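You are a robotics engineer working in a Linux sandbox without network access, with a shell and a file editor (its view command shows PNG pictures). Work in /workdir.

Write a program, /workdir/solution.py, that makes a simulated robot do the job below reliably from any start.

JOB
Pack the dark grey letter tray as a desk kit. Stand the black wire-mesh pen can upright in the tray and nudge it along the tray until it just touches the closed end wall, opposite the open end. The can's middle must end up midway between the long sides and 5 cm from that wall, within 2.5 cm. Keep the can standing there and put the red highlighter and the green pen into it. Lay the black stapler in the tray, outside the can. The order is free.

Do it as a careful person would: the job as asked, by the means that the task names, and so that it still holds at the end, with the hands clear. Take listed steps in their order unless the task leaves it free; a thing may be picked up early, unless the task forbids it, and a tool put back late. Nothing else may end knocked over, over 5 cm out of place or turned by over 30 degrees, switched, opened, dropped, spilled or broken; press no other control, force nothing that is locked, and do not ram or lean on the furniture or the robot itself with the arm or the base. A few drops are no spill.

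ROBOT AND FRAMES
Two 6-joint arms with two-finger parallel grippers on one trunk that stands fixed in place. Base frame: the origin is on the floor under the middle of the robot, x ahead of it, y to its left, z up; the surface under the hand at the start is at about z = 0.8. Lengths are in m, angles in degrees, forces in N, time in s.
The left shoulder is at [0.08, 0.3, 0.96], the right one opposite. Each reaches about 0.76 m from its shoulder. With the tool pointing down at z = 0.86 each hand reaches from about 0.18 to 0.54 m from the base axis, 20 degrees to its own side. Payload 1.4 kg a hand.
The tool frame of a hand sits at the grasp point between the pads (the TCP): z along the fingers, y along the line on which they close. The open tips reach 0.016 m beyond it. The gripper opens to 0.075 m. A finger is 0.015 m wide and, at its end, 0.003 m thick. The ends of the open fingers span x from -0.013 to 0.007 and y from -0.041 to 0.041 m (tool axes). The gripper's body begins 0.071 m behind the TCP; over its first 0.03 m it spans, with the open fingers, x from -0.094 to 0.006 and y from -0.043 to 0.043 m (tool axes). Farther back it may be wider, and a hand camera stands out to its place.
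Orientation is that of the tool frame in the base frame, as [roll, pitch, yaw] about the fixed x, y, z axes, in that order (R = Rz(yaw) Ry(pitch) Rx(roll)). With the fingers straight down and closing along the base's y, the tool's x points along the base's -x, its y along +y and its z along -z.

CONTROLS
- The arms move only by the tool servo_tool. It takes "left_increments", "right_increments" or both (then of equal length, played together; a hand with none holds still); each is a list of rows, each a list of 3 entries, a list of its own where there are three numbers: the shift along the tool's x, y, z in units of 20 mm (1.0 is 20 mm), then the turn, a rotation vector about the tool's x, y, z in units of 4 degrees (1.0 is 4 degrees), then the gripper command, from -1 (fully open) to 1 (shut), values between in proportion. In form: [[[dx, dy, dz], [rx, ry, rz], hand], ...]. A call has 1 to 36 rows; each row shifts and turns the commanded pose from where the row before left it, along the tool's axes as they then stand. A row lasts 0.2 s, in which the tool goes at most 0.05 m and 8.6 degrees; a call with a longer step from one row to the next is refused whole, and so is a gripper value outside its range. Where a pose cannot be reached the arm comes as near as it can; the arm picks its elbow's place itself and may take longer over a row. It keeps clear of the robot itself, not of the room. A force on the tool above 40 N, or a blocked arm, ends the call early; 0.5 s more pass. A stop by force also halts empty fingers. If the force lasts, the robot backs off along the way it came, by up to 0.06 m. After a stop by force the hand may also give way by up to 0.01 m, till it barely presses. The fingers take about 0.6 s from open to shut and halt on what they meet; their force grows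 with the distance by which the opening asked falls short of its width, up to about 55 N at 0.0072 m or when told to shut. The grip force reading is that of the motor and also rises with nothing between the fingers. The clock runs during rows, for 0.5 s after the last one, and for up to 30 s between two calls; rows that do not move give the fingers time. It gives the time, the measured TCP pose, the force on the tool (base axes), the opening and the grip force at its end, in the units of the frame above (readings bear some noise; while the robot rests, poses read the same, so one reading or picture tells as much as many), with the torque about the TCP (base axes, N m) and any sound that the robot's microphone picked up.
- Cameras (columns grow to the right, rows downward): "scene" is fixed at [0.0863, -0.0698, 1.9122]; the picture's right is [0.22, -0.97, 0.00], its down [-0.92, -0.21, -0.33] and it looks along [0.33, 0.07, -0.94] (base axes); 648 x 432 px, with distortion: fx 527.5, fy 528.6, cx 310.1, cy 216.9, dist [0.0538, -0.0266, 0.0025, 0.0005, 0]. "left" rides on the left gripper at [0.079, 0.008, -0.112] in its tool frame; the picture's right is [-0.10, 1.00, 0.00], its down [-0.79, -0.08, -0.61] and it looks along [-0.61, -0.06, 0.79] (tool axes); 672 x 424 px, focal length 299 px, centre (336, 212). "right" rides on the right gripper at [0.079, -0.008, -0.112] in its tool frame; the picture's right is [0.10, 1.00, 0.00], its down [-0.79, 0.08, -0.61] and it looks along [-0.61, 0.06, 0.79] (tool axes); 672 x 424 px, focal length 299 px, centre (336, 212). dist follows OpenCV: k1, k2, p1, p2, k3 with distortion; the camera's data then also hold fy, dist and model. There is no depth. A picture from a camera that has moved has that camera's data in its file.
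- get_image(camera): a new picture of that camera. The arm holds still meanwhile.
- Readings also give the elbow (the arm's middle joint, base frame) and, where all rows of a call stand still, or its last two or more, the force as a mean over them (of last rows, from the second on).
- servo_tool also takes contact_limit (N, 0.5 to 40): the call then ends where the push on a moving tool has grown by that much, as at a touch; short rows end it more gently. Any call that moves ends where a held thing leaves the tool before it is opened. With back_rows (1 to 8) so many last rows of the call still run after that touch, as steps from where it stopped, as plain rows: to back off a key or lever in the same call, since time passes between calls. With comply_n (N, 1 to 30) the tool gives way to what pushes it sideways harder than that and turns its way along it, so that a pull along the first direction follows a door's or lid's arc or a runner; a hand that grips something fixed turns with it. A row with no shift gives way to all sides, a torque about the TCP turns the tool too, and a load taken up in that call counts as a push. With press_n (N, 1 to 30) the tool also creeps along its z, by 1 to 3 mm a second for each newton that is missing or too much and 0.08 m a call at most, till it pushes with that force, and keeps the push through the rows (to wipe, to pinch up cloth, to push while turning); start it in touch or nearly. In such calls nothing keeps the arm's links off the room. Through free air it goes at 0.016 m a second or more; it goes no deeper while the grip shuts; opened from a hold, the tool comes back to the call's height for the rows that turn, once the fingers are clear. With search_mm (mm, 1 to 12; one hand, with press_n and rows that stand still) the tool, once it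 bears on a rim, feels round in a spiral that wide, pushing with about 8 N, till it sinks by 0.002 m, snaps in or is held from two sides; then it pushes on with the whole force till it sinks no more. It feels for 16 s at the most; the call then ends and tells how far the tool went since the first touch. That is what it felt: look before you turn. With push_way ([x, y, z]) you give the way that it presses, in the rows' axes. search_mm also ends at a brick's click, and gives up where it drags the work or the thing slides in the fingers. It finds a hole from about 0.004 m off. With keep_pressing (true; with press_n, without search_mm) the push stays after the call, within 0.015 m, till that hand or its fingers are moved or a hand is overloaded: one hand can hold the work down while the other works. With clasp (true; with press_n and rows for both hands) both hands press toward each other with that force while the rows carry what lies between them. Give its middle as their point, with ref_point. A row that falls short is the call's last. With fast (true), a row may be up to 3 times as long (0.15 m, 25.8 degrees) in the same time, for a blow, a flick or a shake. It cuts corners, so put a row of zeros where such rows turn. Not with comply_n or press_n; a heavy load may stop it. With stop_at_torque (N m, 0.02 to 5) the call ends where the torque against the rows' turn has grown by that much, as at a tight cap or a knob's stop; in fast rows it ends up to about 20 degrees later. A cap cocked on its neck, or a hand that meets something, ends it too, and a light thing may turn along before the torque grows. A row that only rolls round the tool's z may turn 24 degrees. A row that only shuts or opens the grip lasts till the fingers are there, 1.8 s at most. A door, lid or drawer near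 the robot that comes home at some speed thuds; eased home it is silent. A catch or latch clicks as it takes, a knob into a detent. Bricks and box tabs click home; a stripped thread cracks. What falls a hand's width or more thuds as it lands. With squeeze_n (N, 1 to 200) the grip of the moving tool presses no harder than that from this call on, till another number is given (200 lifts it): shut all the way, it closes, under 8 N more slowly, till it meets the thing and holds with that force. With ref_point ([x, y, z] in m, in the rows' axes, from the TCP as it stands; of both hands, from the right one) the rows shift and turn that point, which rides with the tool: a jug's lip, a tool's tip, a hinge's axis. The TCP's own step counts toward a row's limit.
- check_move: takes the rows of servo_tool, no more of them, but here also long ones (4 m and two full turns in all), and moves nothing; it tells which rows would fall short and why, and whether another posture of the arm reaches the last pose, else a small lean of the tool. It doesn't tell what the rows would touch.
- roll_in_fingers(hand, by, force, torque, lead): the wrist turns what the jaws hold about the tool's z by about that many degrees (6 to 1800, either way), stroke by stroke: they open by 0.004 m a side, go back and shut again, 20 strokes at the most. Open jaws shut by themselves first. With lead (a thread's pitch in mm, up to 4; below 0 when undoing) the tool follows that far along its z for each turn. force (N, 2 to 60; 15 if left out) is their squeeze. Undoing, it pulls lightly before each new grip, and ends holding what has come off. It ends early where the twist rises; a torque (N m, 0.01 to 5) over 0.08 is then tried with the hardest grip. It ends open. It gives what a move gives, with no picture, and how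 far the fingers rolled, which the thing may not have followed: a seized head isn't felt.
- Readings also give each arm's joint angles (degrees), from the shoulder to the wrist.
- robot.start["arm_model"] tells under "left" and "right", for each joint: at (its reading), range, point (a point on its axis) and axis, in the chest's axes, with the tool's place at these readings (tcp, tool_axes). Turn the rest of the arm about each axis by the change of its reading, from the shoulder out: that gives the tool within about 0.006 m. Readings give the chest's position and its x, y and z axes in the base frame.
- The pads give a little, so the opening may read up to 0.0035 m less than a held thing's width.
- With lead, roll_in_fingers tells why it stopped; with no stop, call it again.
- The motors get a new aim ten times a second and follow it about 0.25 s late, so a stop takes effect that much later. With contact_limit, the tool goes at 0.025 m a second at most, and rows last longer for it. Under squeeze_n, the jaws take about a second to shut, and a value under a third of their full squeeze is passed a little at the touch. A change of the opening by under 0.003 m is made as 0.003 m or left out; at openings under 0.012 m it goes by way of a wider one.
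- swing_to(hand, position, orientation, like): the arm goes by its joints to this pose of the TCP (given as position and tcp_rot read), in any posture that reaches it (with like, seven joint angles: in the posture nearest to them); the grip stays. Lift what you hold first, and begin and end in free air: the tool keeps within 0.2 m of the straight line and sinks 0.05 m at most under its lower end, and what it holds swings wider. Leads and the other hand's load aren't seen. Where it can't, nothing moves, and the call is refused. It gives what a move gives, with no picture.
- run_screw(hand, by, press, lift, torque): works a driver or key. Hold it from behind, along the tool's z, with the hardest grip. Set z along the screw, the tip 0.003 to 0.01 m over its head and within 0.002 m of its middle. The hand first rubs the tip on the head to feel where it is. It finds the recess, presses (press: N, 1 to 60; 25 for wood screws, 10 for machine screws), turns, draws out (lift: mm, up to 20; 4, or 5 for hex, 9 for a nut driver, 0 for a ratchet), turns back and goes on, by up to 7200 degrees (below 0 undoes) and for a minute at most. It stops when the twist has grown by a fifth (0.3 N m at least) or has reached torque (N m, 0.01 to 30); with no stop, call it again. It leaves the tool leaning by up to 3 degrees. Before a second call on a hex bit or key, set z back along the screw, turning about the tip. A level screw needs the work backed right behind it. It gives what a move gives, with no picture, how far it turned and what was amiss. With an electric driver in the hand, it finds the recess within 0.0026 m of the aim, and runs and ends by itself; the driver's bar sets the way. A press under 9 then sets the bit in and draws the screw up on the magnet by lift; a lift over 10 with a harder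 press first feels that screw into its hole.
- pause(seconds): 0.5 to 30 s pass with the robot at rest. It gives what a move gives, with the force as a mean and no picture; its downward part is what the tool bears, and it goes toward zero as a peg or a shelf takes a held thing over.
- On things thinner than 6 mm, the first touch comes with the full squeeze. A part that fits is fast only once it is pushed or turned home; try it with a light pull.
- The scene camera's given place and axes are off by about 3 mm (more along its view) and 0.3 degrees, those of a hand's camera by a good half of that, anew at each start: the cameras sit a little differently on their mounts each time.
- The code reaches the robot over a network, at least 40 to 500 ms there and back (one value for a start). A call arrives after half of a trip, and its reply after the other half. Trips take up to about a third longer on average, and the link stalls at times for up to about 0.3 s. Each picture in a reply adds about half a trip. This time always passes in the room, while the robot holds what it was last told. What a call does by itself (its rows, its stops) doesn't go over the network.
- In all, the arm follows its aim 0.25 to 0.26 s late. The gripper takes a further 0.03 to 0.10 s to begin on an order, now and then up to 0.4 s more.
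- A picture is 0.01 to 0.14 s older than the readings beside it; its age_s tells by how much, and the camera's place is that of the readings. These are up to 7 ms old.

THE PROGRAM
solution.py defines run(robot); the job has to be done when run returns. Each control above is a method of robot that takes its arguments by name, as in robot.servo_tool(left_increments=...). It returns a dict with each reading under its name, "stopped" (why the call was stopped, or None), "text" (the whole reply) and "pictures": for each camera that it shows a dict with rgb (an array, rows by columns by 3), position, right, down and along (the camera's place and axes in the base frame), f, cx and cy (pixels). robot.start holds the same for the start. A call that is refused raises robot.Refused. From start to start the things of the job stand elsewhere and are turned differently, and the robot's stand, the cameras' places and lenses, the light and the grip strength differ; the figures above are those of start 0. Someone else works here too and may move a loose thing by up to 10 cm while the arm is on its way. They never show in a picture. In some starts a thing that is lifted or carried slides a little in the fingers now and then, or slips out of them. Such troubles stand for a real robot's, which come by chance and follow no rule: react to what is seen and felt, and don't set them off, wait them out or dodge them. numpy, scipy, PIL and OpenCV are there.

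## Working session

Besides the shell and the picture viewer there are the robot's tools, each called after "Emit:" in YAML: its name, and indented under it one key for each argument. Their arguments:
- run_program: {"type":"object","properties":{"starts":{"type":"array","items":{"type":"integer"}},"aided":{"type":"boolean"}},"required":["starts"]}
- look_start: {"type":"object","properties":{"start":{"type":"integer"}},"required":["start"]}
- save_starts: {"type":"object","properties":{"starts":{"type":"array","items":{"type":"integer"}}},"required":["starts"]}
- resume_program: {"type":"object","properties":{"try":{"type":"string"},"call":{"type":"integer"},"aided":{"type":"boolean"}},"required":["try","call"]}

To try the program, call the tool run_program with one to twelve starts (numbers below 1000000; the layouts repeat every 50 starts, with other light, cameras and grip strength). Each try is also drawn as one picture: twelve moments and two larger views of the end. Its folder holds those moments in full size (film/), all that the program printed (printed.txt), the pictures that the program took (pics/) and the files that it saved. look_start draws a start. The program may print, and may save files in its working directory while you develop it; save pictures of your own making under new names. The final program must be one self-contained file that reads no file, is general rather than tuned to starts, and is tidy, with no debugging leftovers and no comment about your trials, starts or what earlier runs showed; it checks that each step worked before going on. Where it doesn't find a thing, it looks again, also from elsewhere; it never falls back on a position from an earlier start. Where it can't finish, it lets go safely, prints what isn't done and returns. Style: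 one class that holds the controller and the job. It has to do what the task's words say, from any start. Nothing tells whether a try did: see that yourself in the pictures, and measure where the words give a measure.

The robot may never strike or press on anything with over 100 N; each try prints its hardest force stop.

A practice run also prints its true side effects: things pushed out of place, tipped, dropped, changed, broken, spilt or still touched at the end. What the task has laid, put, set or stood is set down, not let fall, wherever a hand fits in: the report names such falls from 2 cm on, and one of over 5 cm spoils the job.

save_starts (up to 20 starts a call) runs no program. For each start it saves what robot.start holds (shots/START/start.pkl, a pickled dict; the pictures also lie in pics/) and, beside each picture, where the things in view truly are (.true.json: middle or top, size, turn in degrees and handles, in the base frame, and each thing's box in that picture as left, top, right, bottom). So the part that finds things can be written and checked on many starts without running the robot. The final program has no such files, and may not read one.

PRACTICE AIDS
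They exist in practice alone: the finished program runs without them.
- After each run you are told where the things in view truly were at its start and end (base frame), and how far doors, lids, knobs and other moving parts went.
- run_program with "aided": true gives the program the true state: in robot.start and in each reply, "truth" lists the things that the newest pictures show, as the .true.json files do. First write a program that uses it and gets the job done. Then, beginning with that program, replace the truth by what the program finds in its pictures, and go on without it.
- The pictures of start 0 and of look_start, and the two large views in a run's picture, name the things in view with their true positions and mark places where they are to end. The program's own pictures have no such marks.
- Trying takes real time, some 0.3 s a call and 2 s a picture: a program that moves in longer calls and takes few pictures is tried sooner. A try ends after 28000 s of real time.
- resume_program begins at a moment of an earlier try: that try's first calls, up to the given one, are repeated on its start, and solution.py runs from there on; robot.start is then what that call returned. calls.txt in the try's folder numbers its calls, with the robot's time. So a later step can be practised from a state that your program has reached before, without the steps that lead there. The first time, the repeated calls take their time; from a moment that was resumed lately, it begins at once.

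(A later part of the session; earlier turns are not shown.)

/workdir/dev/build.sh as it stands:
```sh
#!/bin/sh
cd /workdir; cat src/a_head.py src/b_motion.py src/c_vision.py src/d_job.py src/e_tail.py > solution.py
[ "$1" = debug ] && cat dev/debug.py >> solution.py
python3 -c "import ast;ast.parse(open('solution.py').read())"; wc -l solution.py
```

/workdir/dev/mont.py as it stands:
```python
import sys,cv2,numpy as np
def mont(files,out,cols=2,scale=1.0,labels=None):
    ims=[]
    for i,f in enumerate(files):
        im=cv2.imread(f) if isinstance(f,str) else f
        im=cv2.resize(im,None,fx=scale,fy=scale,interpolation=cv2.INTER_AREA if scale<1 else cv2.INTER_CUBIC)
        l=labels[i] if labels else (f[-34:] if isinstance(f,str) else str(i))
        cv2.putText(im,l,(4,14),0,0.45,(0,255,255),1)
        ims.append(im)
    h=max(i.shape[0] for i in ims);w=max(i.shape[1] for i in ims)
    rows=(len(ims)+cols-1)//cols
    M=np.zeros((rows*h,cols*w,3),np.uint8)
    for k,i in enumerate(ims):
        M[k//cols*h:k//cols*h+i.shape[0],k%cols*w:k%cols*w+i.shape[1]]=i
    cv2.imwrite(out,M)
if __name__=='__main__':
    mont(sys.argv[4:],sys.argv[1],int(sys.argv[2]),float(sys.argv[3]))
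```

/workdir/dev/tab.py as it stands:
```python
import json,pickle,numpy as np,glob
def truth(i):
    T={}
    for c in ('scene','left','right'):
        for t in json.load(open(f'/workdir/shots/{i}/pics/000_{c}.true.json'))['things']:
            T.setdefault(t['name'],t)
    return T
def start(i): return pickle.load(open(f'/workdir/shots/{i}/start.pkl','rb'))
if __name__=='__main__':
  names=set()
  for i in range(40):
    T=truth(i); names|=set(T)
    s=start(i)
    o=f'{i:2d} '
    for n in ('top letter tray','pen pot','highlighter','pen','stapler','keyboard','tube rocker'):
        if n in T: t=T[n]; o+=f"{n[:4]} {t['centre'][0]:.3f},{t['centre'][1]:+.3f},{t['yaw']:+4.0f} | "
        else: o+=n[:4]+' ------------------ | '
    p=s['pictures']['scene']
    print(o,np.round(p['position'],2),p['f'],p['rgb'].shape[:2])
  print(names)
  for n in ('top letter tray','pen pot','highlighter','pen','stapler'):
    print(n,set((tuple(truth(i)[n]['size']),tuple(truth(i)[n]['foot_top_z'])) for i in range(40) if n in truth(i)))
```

View /workdir/start0/pics/000_scene.png

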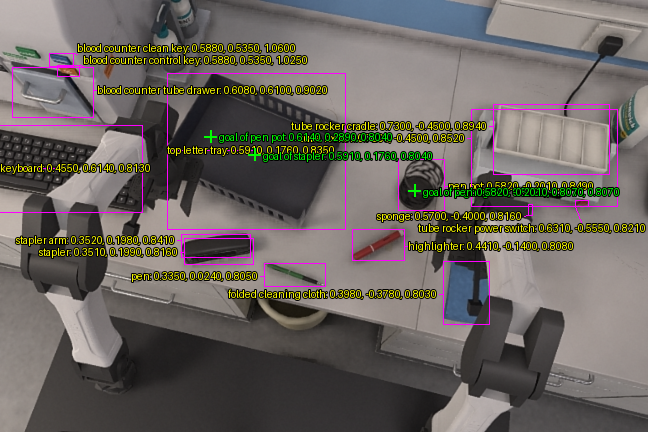

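```bash
cd /workdir && python3 dev/mont.py v/m.png 2 1.0 shots/4/pics/000_scene.png shots/6/pics/000_scene.png shots/9/pics/000_scene.png shots/25/pics/000_scene.png && python3 dev/tab.py | cut -c1-140 | head -40; dev/build.sh debug
```

```text
 0 top  0.591,+0.176, -12 | pen  0.582,-0.201, -36 | high 0.441,-0.140,+132 | pen 0.335,+0.024, -98 | stap 0.351,+0.199, -66 | keyb 0.455,+0
 1 top  0.672,+0.047, +93 | pen  0.693,-0.175,+151 | high 0.424,-0.196,-167 | pen 0.426,+0.024, -89 | stap 0.427,+0.265,-109 | keyb 0.486,+0
 2 top  0.744,+0.197, +63 | pen  0.679,-0.093,+102 | high 0.475,-0.190,+120 | pen 0.425,+0.004,+132 | stap 0.441,+0.319,+131 | keyb 0.519,+0
 3 top  0.670,+0.249, -86 | pen  0.690,-0.003, -89 | high 0.435,-0.102, +46 | pen 0.364,+0.038, +84 | stap 0.398,+0.347,  -4 | keyb --------
 4 top  0.757,+0.094, +52 | pen  0.660,-0.238,+161 | high 0.434,-0.188,+166 | pen 0.416,+0.110, +75 | stap 0.438,+0.259,-158 | keyb 0.514,+0
 5 top  0.685,+0.108,+131 | pen  0.702,-0.190, -21 | high 0.458,-0.166,-165 | pen 0.429,+0.179, -86 | stap 0.396,+0.341,-106 | keyb 0.463,+0
 6 top  0.759,+0.060, +52 | pen  0.789,-0.258,+173 | high 0.494,-0.221,-180 | pen 0.498,-0.069, -68 | stap 0.443,+0.065,  -1 | keyb 0.555,+0
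 7 top  0.670,+0.186,-170 | pen  0.584,-0.156,-152 | high 0.410,-0.021,-106 | pen 0.464,+0.200, -95 | stap 0.362,+0.320, +84 | keyb --------
 8 top  0.596,+0.113, -71 | pen  0.585,-0.255, +53 | high 0.483,-0.162,+103 | pen 0.368,-0.204, -24 | stap 0.325,+0.183, +60 | keyb 0.455,+0
 9 top  ------------------ | pen  0.656,-0.186,+136 | high 0.557,-0.058, -53 | pen 0.543,+0.156,-152 | stap 0.384,+0.358,-131 | keyb 0.540,+
10 top  0.581,+0.053,  +1 | pen  0.573,-0.273, -28 | high 0.407,-0.236, +84 | pen 0.301,-0.096, -81 | stap 0.275,+0.136,-123 | keyb 0.358,+0
11 top  0.651,+0.132, -93 | pen  0.649,-0.173,+178 | high 0.347,-0.183, +38 | pen 0.404,-0.015,+102 | stap 0.314,+0.231,-112 | keyb 0.405,+0
12 top  ------------------ | pen  0.471,-0.299,  +9 | high 0.329,-0.301, -72 | pen 0.300,-0.086, -10 | stap 0.315,+0.143,+140 | keyb 0.405,+
13 top  0.711,+0.128, +82 | pen  0.569,-0.103,-164 | high 0.330,-0.178, -25 | pen 0.356,+0.039,-152 | stap 0.349,+0.198,+168 | keyb 0.455,+0
14 top  0.626,+0.247,  -2 | pen  0.502,-0.129, -34 | high 0.432,+0.028,-118 | pen 0.358,+0.100,+104 | stap 0.403,+0.333, -48 | keyb 0.460,+0
15 top  0.699,+0.063, +19 | pen  0.759,-0.226,-170 | high 0.530,-0.240,-163 | pen 0.421,-0.063,+136 | stap 0.457,+0.205, +89 | keyb 0.555,+0
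16 top  0.565,+0.052,-123 | pen  0.519,-0.231,  -1 | high 0.399,-0.249, -57 | pen 0.292,-0.101, -79 | stap 0.259,+0.150, -73 | keyb 0.334,+0
17 top  0.633,+0.094, +85 | pen  0.679,-0.128,+133 | high 0.337,-0.040, -71 | pen 0.411,+0.069, +77 | stap 0.326,+0.252, -54 | keyb 0.455,+0
18 top  0.640,+0.105, -85 | pen  0.727,-0.173, +56 | high 0.481,-0.239, -66 | pen 0.422,-0.013, -77 | stap 0.396,+0.210, +90 | keyb 0.481,+0
19 top  0.528,+0.078,  -2 | pen  0.656,-0.209,-140 | high 0.516,-0.190, -68 | pen 0.296,+0.026, -34 | stap 0.294,+0.164, -64 | keyb 0.405,+0
20 top  0.555,+0.255,-179 | pen  0.571,-0.049, +40 | high 0.447,-0.129,-117 | pen 0.364,+0.048, -59 | stap 0.369,+0.268, -76 | keyb --------
21 top  0.695,+0.083, +36 | pen  0.606,-0.206, +52 | high 0.383,-0.162,-156 | pen 0.394,+0.038, -63 | stap 0.375,+0.205,-101 | keyb 0.505,+0
22 top  0.686,+0.178,-177 | pen  0.705,-0.070, -54 | high 0.475,-0.101, +36 | pen 0.376,+0.057, +88 | stap 0.408,+0.264, -90 | keyb --------
23 top  0.595,+0.141, -55 | pen  0.492,-0.201, -54 | high 0.252,-0.195,+101 | pen 0.259,+0.102, -73 | stap 0.331,+0.269, -87 | keyb 0.405,+0
24 top  0.551,+0.067, +75 | pen  0.579,-0.167, +61 | high 0.419,-0.241,+160 | pen 0.297,+0.018,-121 | stap 0.277,+0.183,+114 | keyb 0.405,+0
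25 top  0.664,+0.301,  +6 | pen  0.643,+0.021, +82 | high 0.486,+0.044, -78 | pen 0.412,+0.224, -99 | stap 0.470,+0.414, +90 | keyb --------
26 top  ------------------ | pen  0.457,-0.396, -39 | high 0.352,-0.253,+153 | pen 0.285,-0.097, +15 | stap 0.333,+0.102,+110 | keyb 0.405,+
27 top  0.630,+0.356,+180 | pen  0.690,+0.108,+160 | high 0.552,+0.073, +44 | pen 0.464,+0.360, -89 | stap 0.352,+0.366, -85 | keyb --------
28 top  0.518,-0.020, +82 | pen  0.552,-0.238, +83 | high 0.361,-0.281,-114 | pen 0.302,-0.059, -87 | stap 0.255,+0.160, +90 | keyb 0.340,+0
29 top  0.657,+0.093,+108 | pen  0.538,-0.161, -90 | high 0.349,-0.187,  +7 | pen 0.266,-0.072,-104 | stap 0.324,+0.185,-137 | keyb 0.405,+0
30 top  0.649,+0.082,+103 | pen  0.689,-0.177, +83 | high 0.466,-0.238, -33 | pen 0.399,+0.018, -99 | stap 0.402,+0.210, +90 | keyb 0.487,+0
31 top  0.635,+0.061,+173 | pen  0.658,-0.215, +53 | high 0.332,-0.220, +85 | pen 0.364,-0.008, -23 | stap 0.336,+0.165, +82 | keyb 0.455,+0
32 top  0.745,+0.171,+101 | pen  0.642,-0.110,+152 | high 0.386,-0.055, -39 | pen 0.501,+0.113, -99 | stap 0.407,+0.259, -52 | keyb 0.557,+0
33 top  0.630,+0.315,+180 | pen  0.689,+0.066, +81 | high 0.375,+0.030, -74 | pen 0.395,+0.212, +84 | stap 0.390,+0.425,+139 | keyb --------
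34 top  0.585,+0.102, +93 | pen  0.620,-0.128,+165 | high 0.369,-0.228, +99 | pen 0.266,-0.044, +75 | stap 0.296,+0.186,-168 | keyb 0.405,+0
35 top  0.632,+0.172,-167 | pen  0.570,-0.164, +13 | high 0.431,-0.130, +34 | pen 0.389,+0.061,+158 | stap 0.395,+0.219, -85 | keyb 0.505,+0
36 top  0.665,+0.272, -76 | pen  0.684,-0.145,+100 | high 0.384,-0.090, -50 | pen 0.330,+0.211,  -4 | stap 0.418,+0.375, +99 | keyb --------
37 top  0.580,+0.357,+180 | pen  0.528,+0.094, -20 | high 0.396,-0.030, -81 | pen 0.395,+0.206, -94 | stap 0.364,+0.397,  -9 | keyb --------
38 top  0.625,+0.163,-166 | pen  0.516,-0.185, -93 | high 0.371,-0.119, -47 | pen 0.387,+0.176, +77 | stap 0.414,+0.335, -94 | keyb 0.463,+0
39 top  0.644,+0.326,  -6 | pen  0.544,+0.035,-162 | high 0.368,+0.012, +75 | pen 0.389,+0.224,+134 | stap 0.389,+0.414, +16 | keyb --------
1191 solution.py
```

View /workdir/v/m.png

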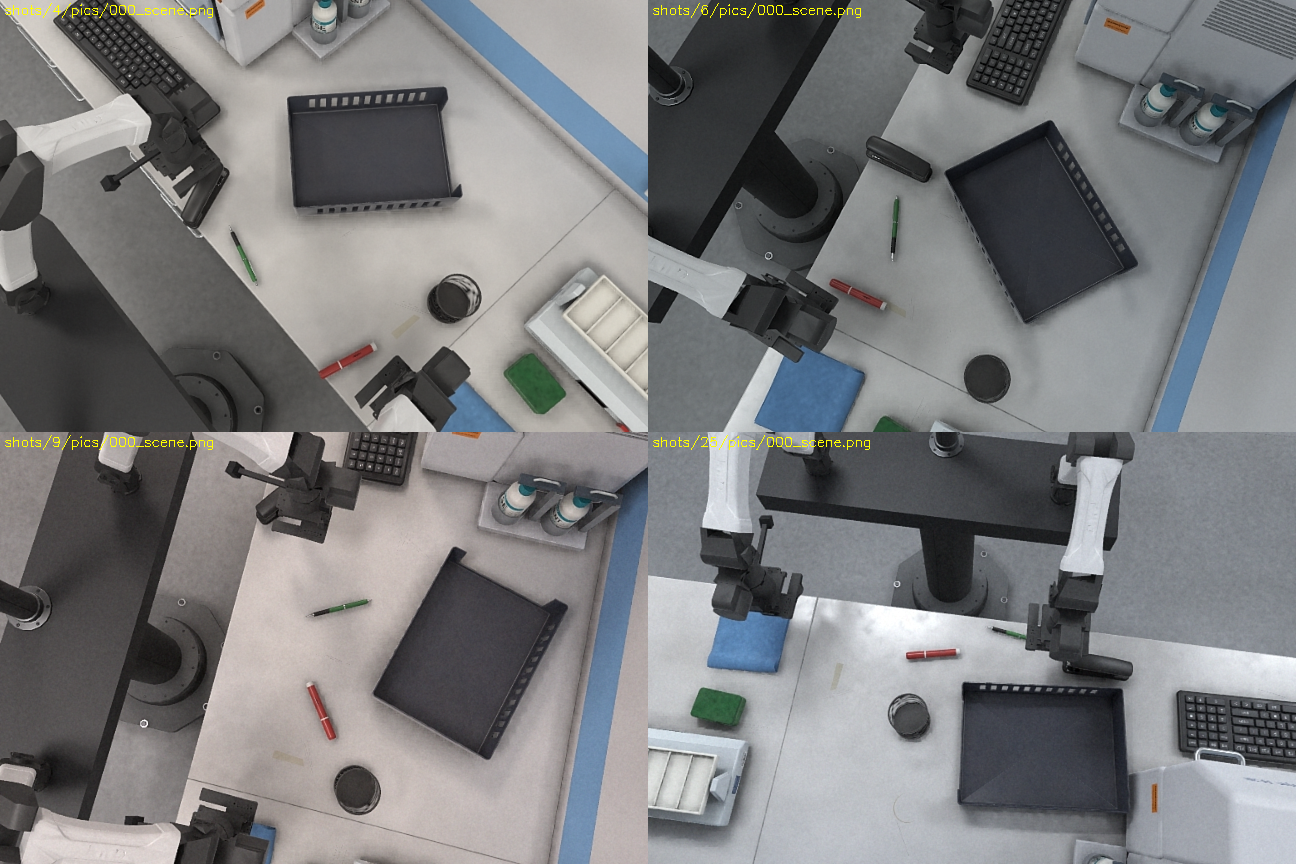

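Emit:
run_program:
  starts: [0,1,3,17]
  aided: true

```text
start 0: the program ran to its end; ended at 411 s after 166 calls; force stops 0; side effects: none; picture: runs/007_start0/film.png
truly, at the start (base frame, m): pen pot middle [0.582, -0.201, 0.849], turned -36.0 degrees; letter tray top [0.591, 0.176, 0.804], turned -12.0 degrees; highlighter middle [0.441, -0.14, 0.808], turned 132.0 degrees; pen middle [0.335, 0.024, 0.805], turned -98.0 degrees; stapler middle [0.351, 0.199, 0.816], turned -66.0 degrees; folded cleaning cloth middle [0.398, -0.378, 0.803], its own corners [[0.316, -0.301, 0.801], [0.316, -0.308, 0.803], [0.32, -0.308, 0.804], [0.327, -0.304, 0.805]], 27% lying open; stapler arm middle [0.352, 0.198, 0.841], turned to -0.0 degrees (shut 0.0, open 9.0); sponge middle [0.57, -0.4, 0.816]; top letter tray middle [0.591, 0.176, 0.835], turned -12.0 degrees; keyboard middle [0.455, 0.614, 0.813], turned -88.0 degrees; blood counter control key middle [0.588, 0.535, 1.025], slid to -0.0 (shut 0.0, open 0.002); blood counter clean key middle [0.588, 0.535, 1.06], slid to -0.0 (shut 0.0, open 0.002); tube rocker power switch middle [0.631, -0.555, 0.821], turned to -12.0 degrees (shut -12.0, open 12.0); tube rocker middle [0.72, -0.45, 0.852], turned -90.0 degrees; tube rocker cradle middle [0.73, -0.45, 0.894], turned to 0.0 degrees (shut -22.0, open 22.0); blood counter tube drawer middle [0.608, 0.61, 0.902], slid to 0.0 (shut 0.0, open 0.11)
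truly, at the end (base frame, m): pen pot middle [0.623, 0.297, 0.853], turned 10.0 degrees; highlighter middle [0.629, 0.31, 0.867], turned 14.0 degrees; pen middle [0.599, 0.29, 0.877], turned 16.0 degrees; stapler middle [0.592, 0.18, 0.82], turned -14.0 degrees; folded cleaning cloth middle [0.398, -0.378, 0.803], its own corners [[0.316, -0.301, 0.801], [0.316, -0.308, 0.803], [0.32, -0.308, 0.804], [0.327, -0.304, 0.805]], 27% lying open; keyboard middle [0.455, 0.614, 0.813], turned -88.0 degrees; blood counter control key middle [0.588, 0.535, 1.025], slid to -0.0 (shut 0.0, open 0.002); blood counter clean key middle [0.588, 0.535, 1.06], slid to -0.0 (shut 0.0, open 0.002); blood counter count key middle [0.588, 0.6, 1.06], slid to -0.0 (shut 0.0, open 0.002); blood counter tube drawer middle [0.608, 0.61, 0.902], slid to 0.0 (shut 0.0, open 0.11)
truly, parts that move: stapler arm turns from 0 (shut) to 9 (open) degrees: -0 at the start, -0 to -0 on the way, -0 at the end; blood counter control key slides from 0 (shut) to 2 (open) mm: -0 at the start, -0 to -0 on the way, -0 at the end; blood counter clean key slides from 0 (shut) to 2 (open) mm: -0 at the start, -0 to -0 on the way, -0 at the end; tube rocker power switch turns from -12 (shut) to 12 (open) degrees: -12 at the start, -12 to -12 on the way, -12 at the end; tube rocker cradle turns from -22 (shut) to 22 (open) degrees: 0 at the start, 0 to 0 on the way, 0 at the end; blood counter tube drawer slides from 0 (shut) to 110 (open) mm: 0 at the start, 0 to 0 on the way, 0 at the end; blood counter count key slides from 0 (shut) to 2 (open) mm: -0 at the start, -0 to -0 on the way, -0 at the end; tip cabinet top drawer slides from 0 (shut) to 400 (open) mm: 0 at the start, 0 to 0 on the way, 0 at the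 end
Trouble: the fingers missed the can (opening 0.0000)
The desk kit is packed.

start 1: the program ran to its end; ended at 305 s after 94 calls; force stops 0; side effects: none; picture: runs/007_start1/film.png
truly, at the start (base frame, m): pen pot middle [0.693, -0.175, 0.849], turned 151.0 degrees; letter tray top [0.672, 0.047, 0.804], turned 93.0 degrees; highlighter middle [0.424, -0.196, 0.808], turned -167.0 degrees; pen middle [0.426, 0.024, 0.805], turned -89.0 degrees; stapler middle [0.427, 0.265, 0.816], turned -109.0 degrees; stapler arm middle [0.427, 0.264, 0.841], turned to -0.0 degrees (shut 0.0, open 9.0); folded cleaning cloth middle [0.498, -0.428, 0.803], its own corners [[0.416, -0.351, 0.801], [0.416, -0.358, 0.803], [0.42, -0.358, 0.804], [0.427, -0.354, 0.805]], 27% lying open; keyboard middle [0.486, 0.61, 0.813], turned -88.0 degrees; top letter tray middle [0.672, 0.047, 0.835], turned 93.0 degrees; blood counter tube drawer middle [0.708, 0.56, 0.902], slid to 0.0 (shut 0.0, open 0.11)
truly, at the end (base frame, m): pen pot middle [0.547, 0.047, 0.853], turned 161.0 degrees; letter tray top [0.672, 0.047, 0.804], turned 93.0 degrees; highlighter middle [0.424, -0.196, 0.808], turned -167.0 degrees; pen middle [0.426, 0.024, 0.805], turned -89.0 degrees; stapler middle [0.427, 0.265, 0.816], turned -109.0 degrees; stapler arm middle [0.427, 0.264, 0.841], turned to -0.0 degrees (shut 0.0, open 9.0); top letter tray middle [0.672, 0.047, 0.835], turned 93.0 degrees; keyboard middle [0.486, 0.61, 0.813], turned -88.0 degrees; folded cleaning cloth middle [0.498, -0.428, 0.803], its own corners [[0.416, -0.351, 0.801], [0.416, -0.358, 0.803], [0.42, -0.358, 0.804], [0.427, -0.354, 0.805]], 27% lying open; blood counter count key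 middle [0.688, 0.55, 1.06], slid to -0.0 (shut 0.0, open 0.002); blood counter tube drawer middle [0.708, 0.56, 0.902], slid to 0.0 (shut 0.0, open 0.11)
truly, parts that move: stapler arm turns from 0 (shut) to 9 (open) degrees: -0 at the start, -0 to -0 on the way, -0 at the end; blood counter tube drawer slides from 0 (shut) to 110 (open) mm: 0 at the start, 0 to 0 on the way, 0 at the end; blood counter control key slides from 0 (shut) to 2 (open) mm: -0 at the start, -0 to -0 on the way, -0 at the end; blood counter clean key slides from 0 (shut) to 2 (open) mm: -0 at the start, -0 to -0 on the way, -0 at the end; tube rocker cradle turns from -22 (shut) to 22 (open) degrees: 0 at the start, 0 to 0 on the way, 0 at the end; tube rocker power switch turns from -12 (shut) to 12 (open) degrees: -12 at the start, -12 to -12 on the way, -12 at the end; blood counter lyse feed arm turns from 0 (shut) to 90 (open) degrees: -0 at the start, -0 to -0 on the way, -0 at the end; blood counter count key slides from 0 (shut) to 2 (open) mm: -0 at the start, -0 to -0 on the way, -0 at the end
Trouble: the stapler is not where it was
Trouble: the stapler is not where it was
Trouble: the stapler is not where it was
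Trouble: the stapler is not where it was
Trouble: the stapler is not where it was
Trouble: the stapler is not where it was
Trouble: the stapler is not where it was
Trouble: the stapler is not where it was
Trouble: the stapler is not where it was
Trouble: the stapler is not where it was
Trouble: the stapler is not where it was
Not done: stapler

start 3: the program ran to its end; ended at 273 s after 69 calls; force stops 0; side effects: none; picture: runs/007_start3/film.png
truly, at the start (base frame, m): pen pot middle [0.69, -0.003, 0.849], turned -89.0 degrees; letter tray top [0.67, 0.249, 0.804], turned -86.0 degrees; highlighter middle [0.435, -0.102, 0.808], turned 46.0 degrees; pen middle [0.364, 0.038, 0.805], turned 84.0 degrees; stapler middle [0.398, 0.347, 0.816], turned -4.0 degrees; stapler arm middle [0.399, 0.347, 0.841], turned to -0.0 degrees (shut 0.0, open 9.0); folded cleaning cloth middle [0.448, -0.328, 0.803], its own corners [[0.366, -0.251, 0.801], [0.366, -0.258, 0.803], [0.37, -0.258, 0.804], [0.377, -0.254, 0.805]], 27% lying open; sponge middle [0.62, -0.35, 0.816]; top letter tray middle [0.67, 0.249, 0.835], turned -86.0 degrees; tube rocker power switch middle [0.681, -0.505, 0.821], turned to -12.0 degrees (shut -12.0, open 12.0); tip cabinet top drawer middle [0.553, -0.528, 0.613], slid to 0.0 (shut 0.0, open 0.4); tube rocker middle [0.77, -0.4, 0.852], turned -90.0 degrees; tube rocker cradle middle [0.78, -0.4, 0.894], turned to 0.0 degrees (shut -22.0, open 22.0); blood counter control key middle [0.638, 0.585, 1.025], slid to -0.0 (shut 0.0, open 0.002); blood counter clean key middle [0.638, 0.585, 1.06], slid to -0.0 (shut 0.0, open 0.002); blood counter tube drawer middle [0.658, 0.66, 0.902], slid to 0.0 (shut 0.0,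 open 0.11)
truly, at the end (base frame, m): pen pot middle [0.69, -0.003, 0.849], turned -89.0 degrees; letter tray top [0.67, 0.249, 0.804], turned -86.0 degrees; highlighter middle [0.435, -0.102, 0.808], turned 46.0 degrees; pen middle [0.364, 0.038, 0.805], turned 84.0 degrees; stapler middle [0.398, 0.347, 0.816], turned -4.0 degrees; top letter tray middle [0.67, 0.249, 0.835], turned -86.0 degrees; folded cleaning cloth middle [0.448, -0.328, 0.803], its own corners [[0.366, -0.251, 0.801], [0.366, -0.258, 0.803], [0.37, -0.258, 0.804], [0.377, -0.254, 0.805]], 27% lying open; sponge middle [0.62, -0.35, 0.816]; tube rocker cradle middle [0.78, -0.4, 0.894], turned to 0.0 degrees (shut -22.0, open 22.0)
truly, parts that move: stapler arm turns from 0 (shut) to 9 (open) degrees: -0 at the start, -0 to -0 on the way, -0 at the end; tube rocker power switch turns from -12 (shut) to 12 (open) degrees: -12 at the start, -12 to -12 on the way, -12 at the end; tip cabinet top drawer slides from 0 (shut) to 400 (open) mm: 0 at the start, 0 to 0 on the way, 0 at the end; tube rocker cradle turns from -22 (shut) to 22 (open) degrees: 0 at the start, 0 to 0 on the way, 0 at the end; blood counter control key slides from 0 (shut) to 2 (open) mm: -0 at the start, -0 to -0 on the way, -0 at the end; blood counter clean key slides from 0 (shut) to 2 (open) mm: -0 at the start, -0 to -0 on the way, -0 at the end; blood counter tube drawer slides from 0 (shut) to 110 (open) mm: 0 at the start, 0 to 0 on the way, 0 at the end; blood counter count key slides from 0 (shut) to 2 (open) mm: -0 at the start, -0 to -0 on the way, -0 at the end
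Trouble: the can is not where it was
Trouble: the can is not where it was
Trouble: the can is not where it was
Trouble: the can is not where it was
Trouble: the can is not where it was
Trouble: the can is not where it was
Trouble: the can is not where it was
Trouble: the can is not where it was
Trouble: the can is not where it was
Trouble: the can is not where it was
Trouble: the can is not where it was
Trouble: the can is not where it was
Trouble: the can is not where it was
Trouble: the can is not where it was
Not done: can

start 17: the program ran to its end; ended at 544 s after 202 calls; force stops 0; side effects: none; picture: runs/007_start17/film.png
truly, at the start (base frame, m): pen pot middle [0.679, -0.128, 0.849], turned 133.0 degrees; letter tray top [0.633, 0.094, 0.804], turned 85.0 degrees; highlighter middle [0.337, -0.04, 0.808], turned -71.0 degrees; pen middle [0.411, 0.069, 0.805], turned 77.0 degrees; stapler middle [0.326, 0.252, 0.816], turned -54.0 degrees; stapler arm middle [0.327, 0.251, 0.841], turned to -0.0 degrees (shut 0.0, open 9.0); folded cleaning cloth middle [0.398, -0.528, 0.803], its own corners [[0.316, -0.451, 0.801], [0.316, -0.458, 0.803], [0.32, -0.458, 0.804], [0.327, -0.454, 0.805]], 27% lying open; blood counter control key middle [0.588, 0.385, 1.025], slid to -0.0 (shut 0.0, open 0.002); blood counter tube drawer middle [0.608, 0.46, 0.902], slid to 0.0 (shut 0.0, open 0.11); blood counter clean key middle [0.588, 0.385, 1.06], slid to -0.0 (shut 0.0, open 0.002); blood counter count key middle [0.588, 0.45, 1.06], slid to -0.0 (shut 0.0, open 0.002); top letter tray middle [0.633, 0.094, 0.835], turned 85.0 degrees; sponge middle [0.57, -0.55, 0.816]; keyboard middle [0.455, 0.654, 0.813], turned -88.0 degrees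; counter's lyse bottle middle [0.785, 0.285, 0.884], turned -90.0 degrees; deep cabinet top drawer middle [0.481, 0.365, 0.502], slid to 0.0 (shut 0.0, open 0.4)
truly, at the end (base frame, m): pen pot middle [0.477, 0.086, 0.853], turned 156.0 degrees; letter tray top [0.602, 0.09, 0.804], turned 90.0 degrees; highlighter middle [0.473, 0.101, 0.869], turned 45.0 degrees; pen middle [0.411, 0.069, 0.805], turned 77.0 degrees; stapler middle [0.636, 0.114, 0.82], turned -19.0 degrees; top letter tray middle [0.602, 0.09, 0.835], turned 90.0 degrees; stapler arm middle [0.638, 0.114, 0.845], turned to -0.0 degrees (shut 0.0, open 9.0); folded cleaning cloth middle [0.398, -0.528, 0.803], its own corners [[0.316, -0.451, 0.801], [0.316, -0.458, 0.803], [0.32, -0.458, 0.804], [0.327, -0.454, 0.805]], 27% lying open; sponge middle [0.57, -0.55, 0.816]
truly, parts that move: stapler arm turns from 0 (shut) to 9 (open) degrees: -0 at the start, -0 to -0 on the way, -0 at the end; blood counter control key slides from 0 (shut) to 2 (open) mm: -0 at the start, -0 to -0 on the way, -0 at the end; blood counter tube drawer slides from 0 (shut) to 110 (open) mm: 0 at the start, 0 to 0 on the way, 0 at the end; blood counter clean key slides from 0 (shut) to 2 (open) mm: -0 at the start, -0 to -0 on the way, -0 at the end; blood counter count key slides from 0 (shut) to 2 (open) mm: -0 at the start, -0 to -0 on the way, -0 at the end; deep cabinet top drawer slides from 0 (shut) to 400 (open) mm: 0 at the start, 0 to 0 on the way, 0 at the end; blood counter lyse feed arm turns from 0 (shut) to 90 (open) degrees: -0 at the start, -0 to -0 on the way, -0 at the end; blood counter diluent feed arm turns from 0 (shut) to 90 (open) degrees: -0 at the start, -0 to -0 on the way, -0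 at the end
Trouble: the fingers met something on the way to the can
Trouble: the fingers met something on the way to the pen
Trouble: the fingers met something on the way to the pen
Trouble: the fingers met something on the way to the pen
Trouble: the fingers met something on the way to the pen
Trouble: the fingers met something on the way to the pen
Trouble: the fingers met something on the way to the pen
Trouble: the fingers met something on the way to the pen
Not done: pen
```

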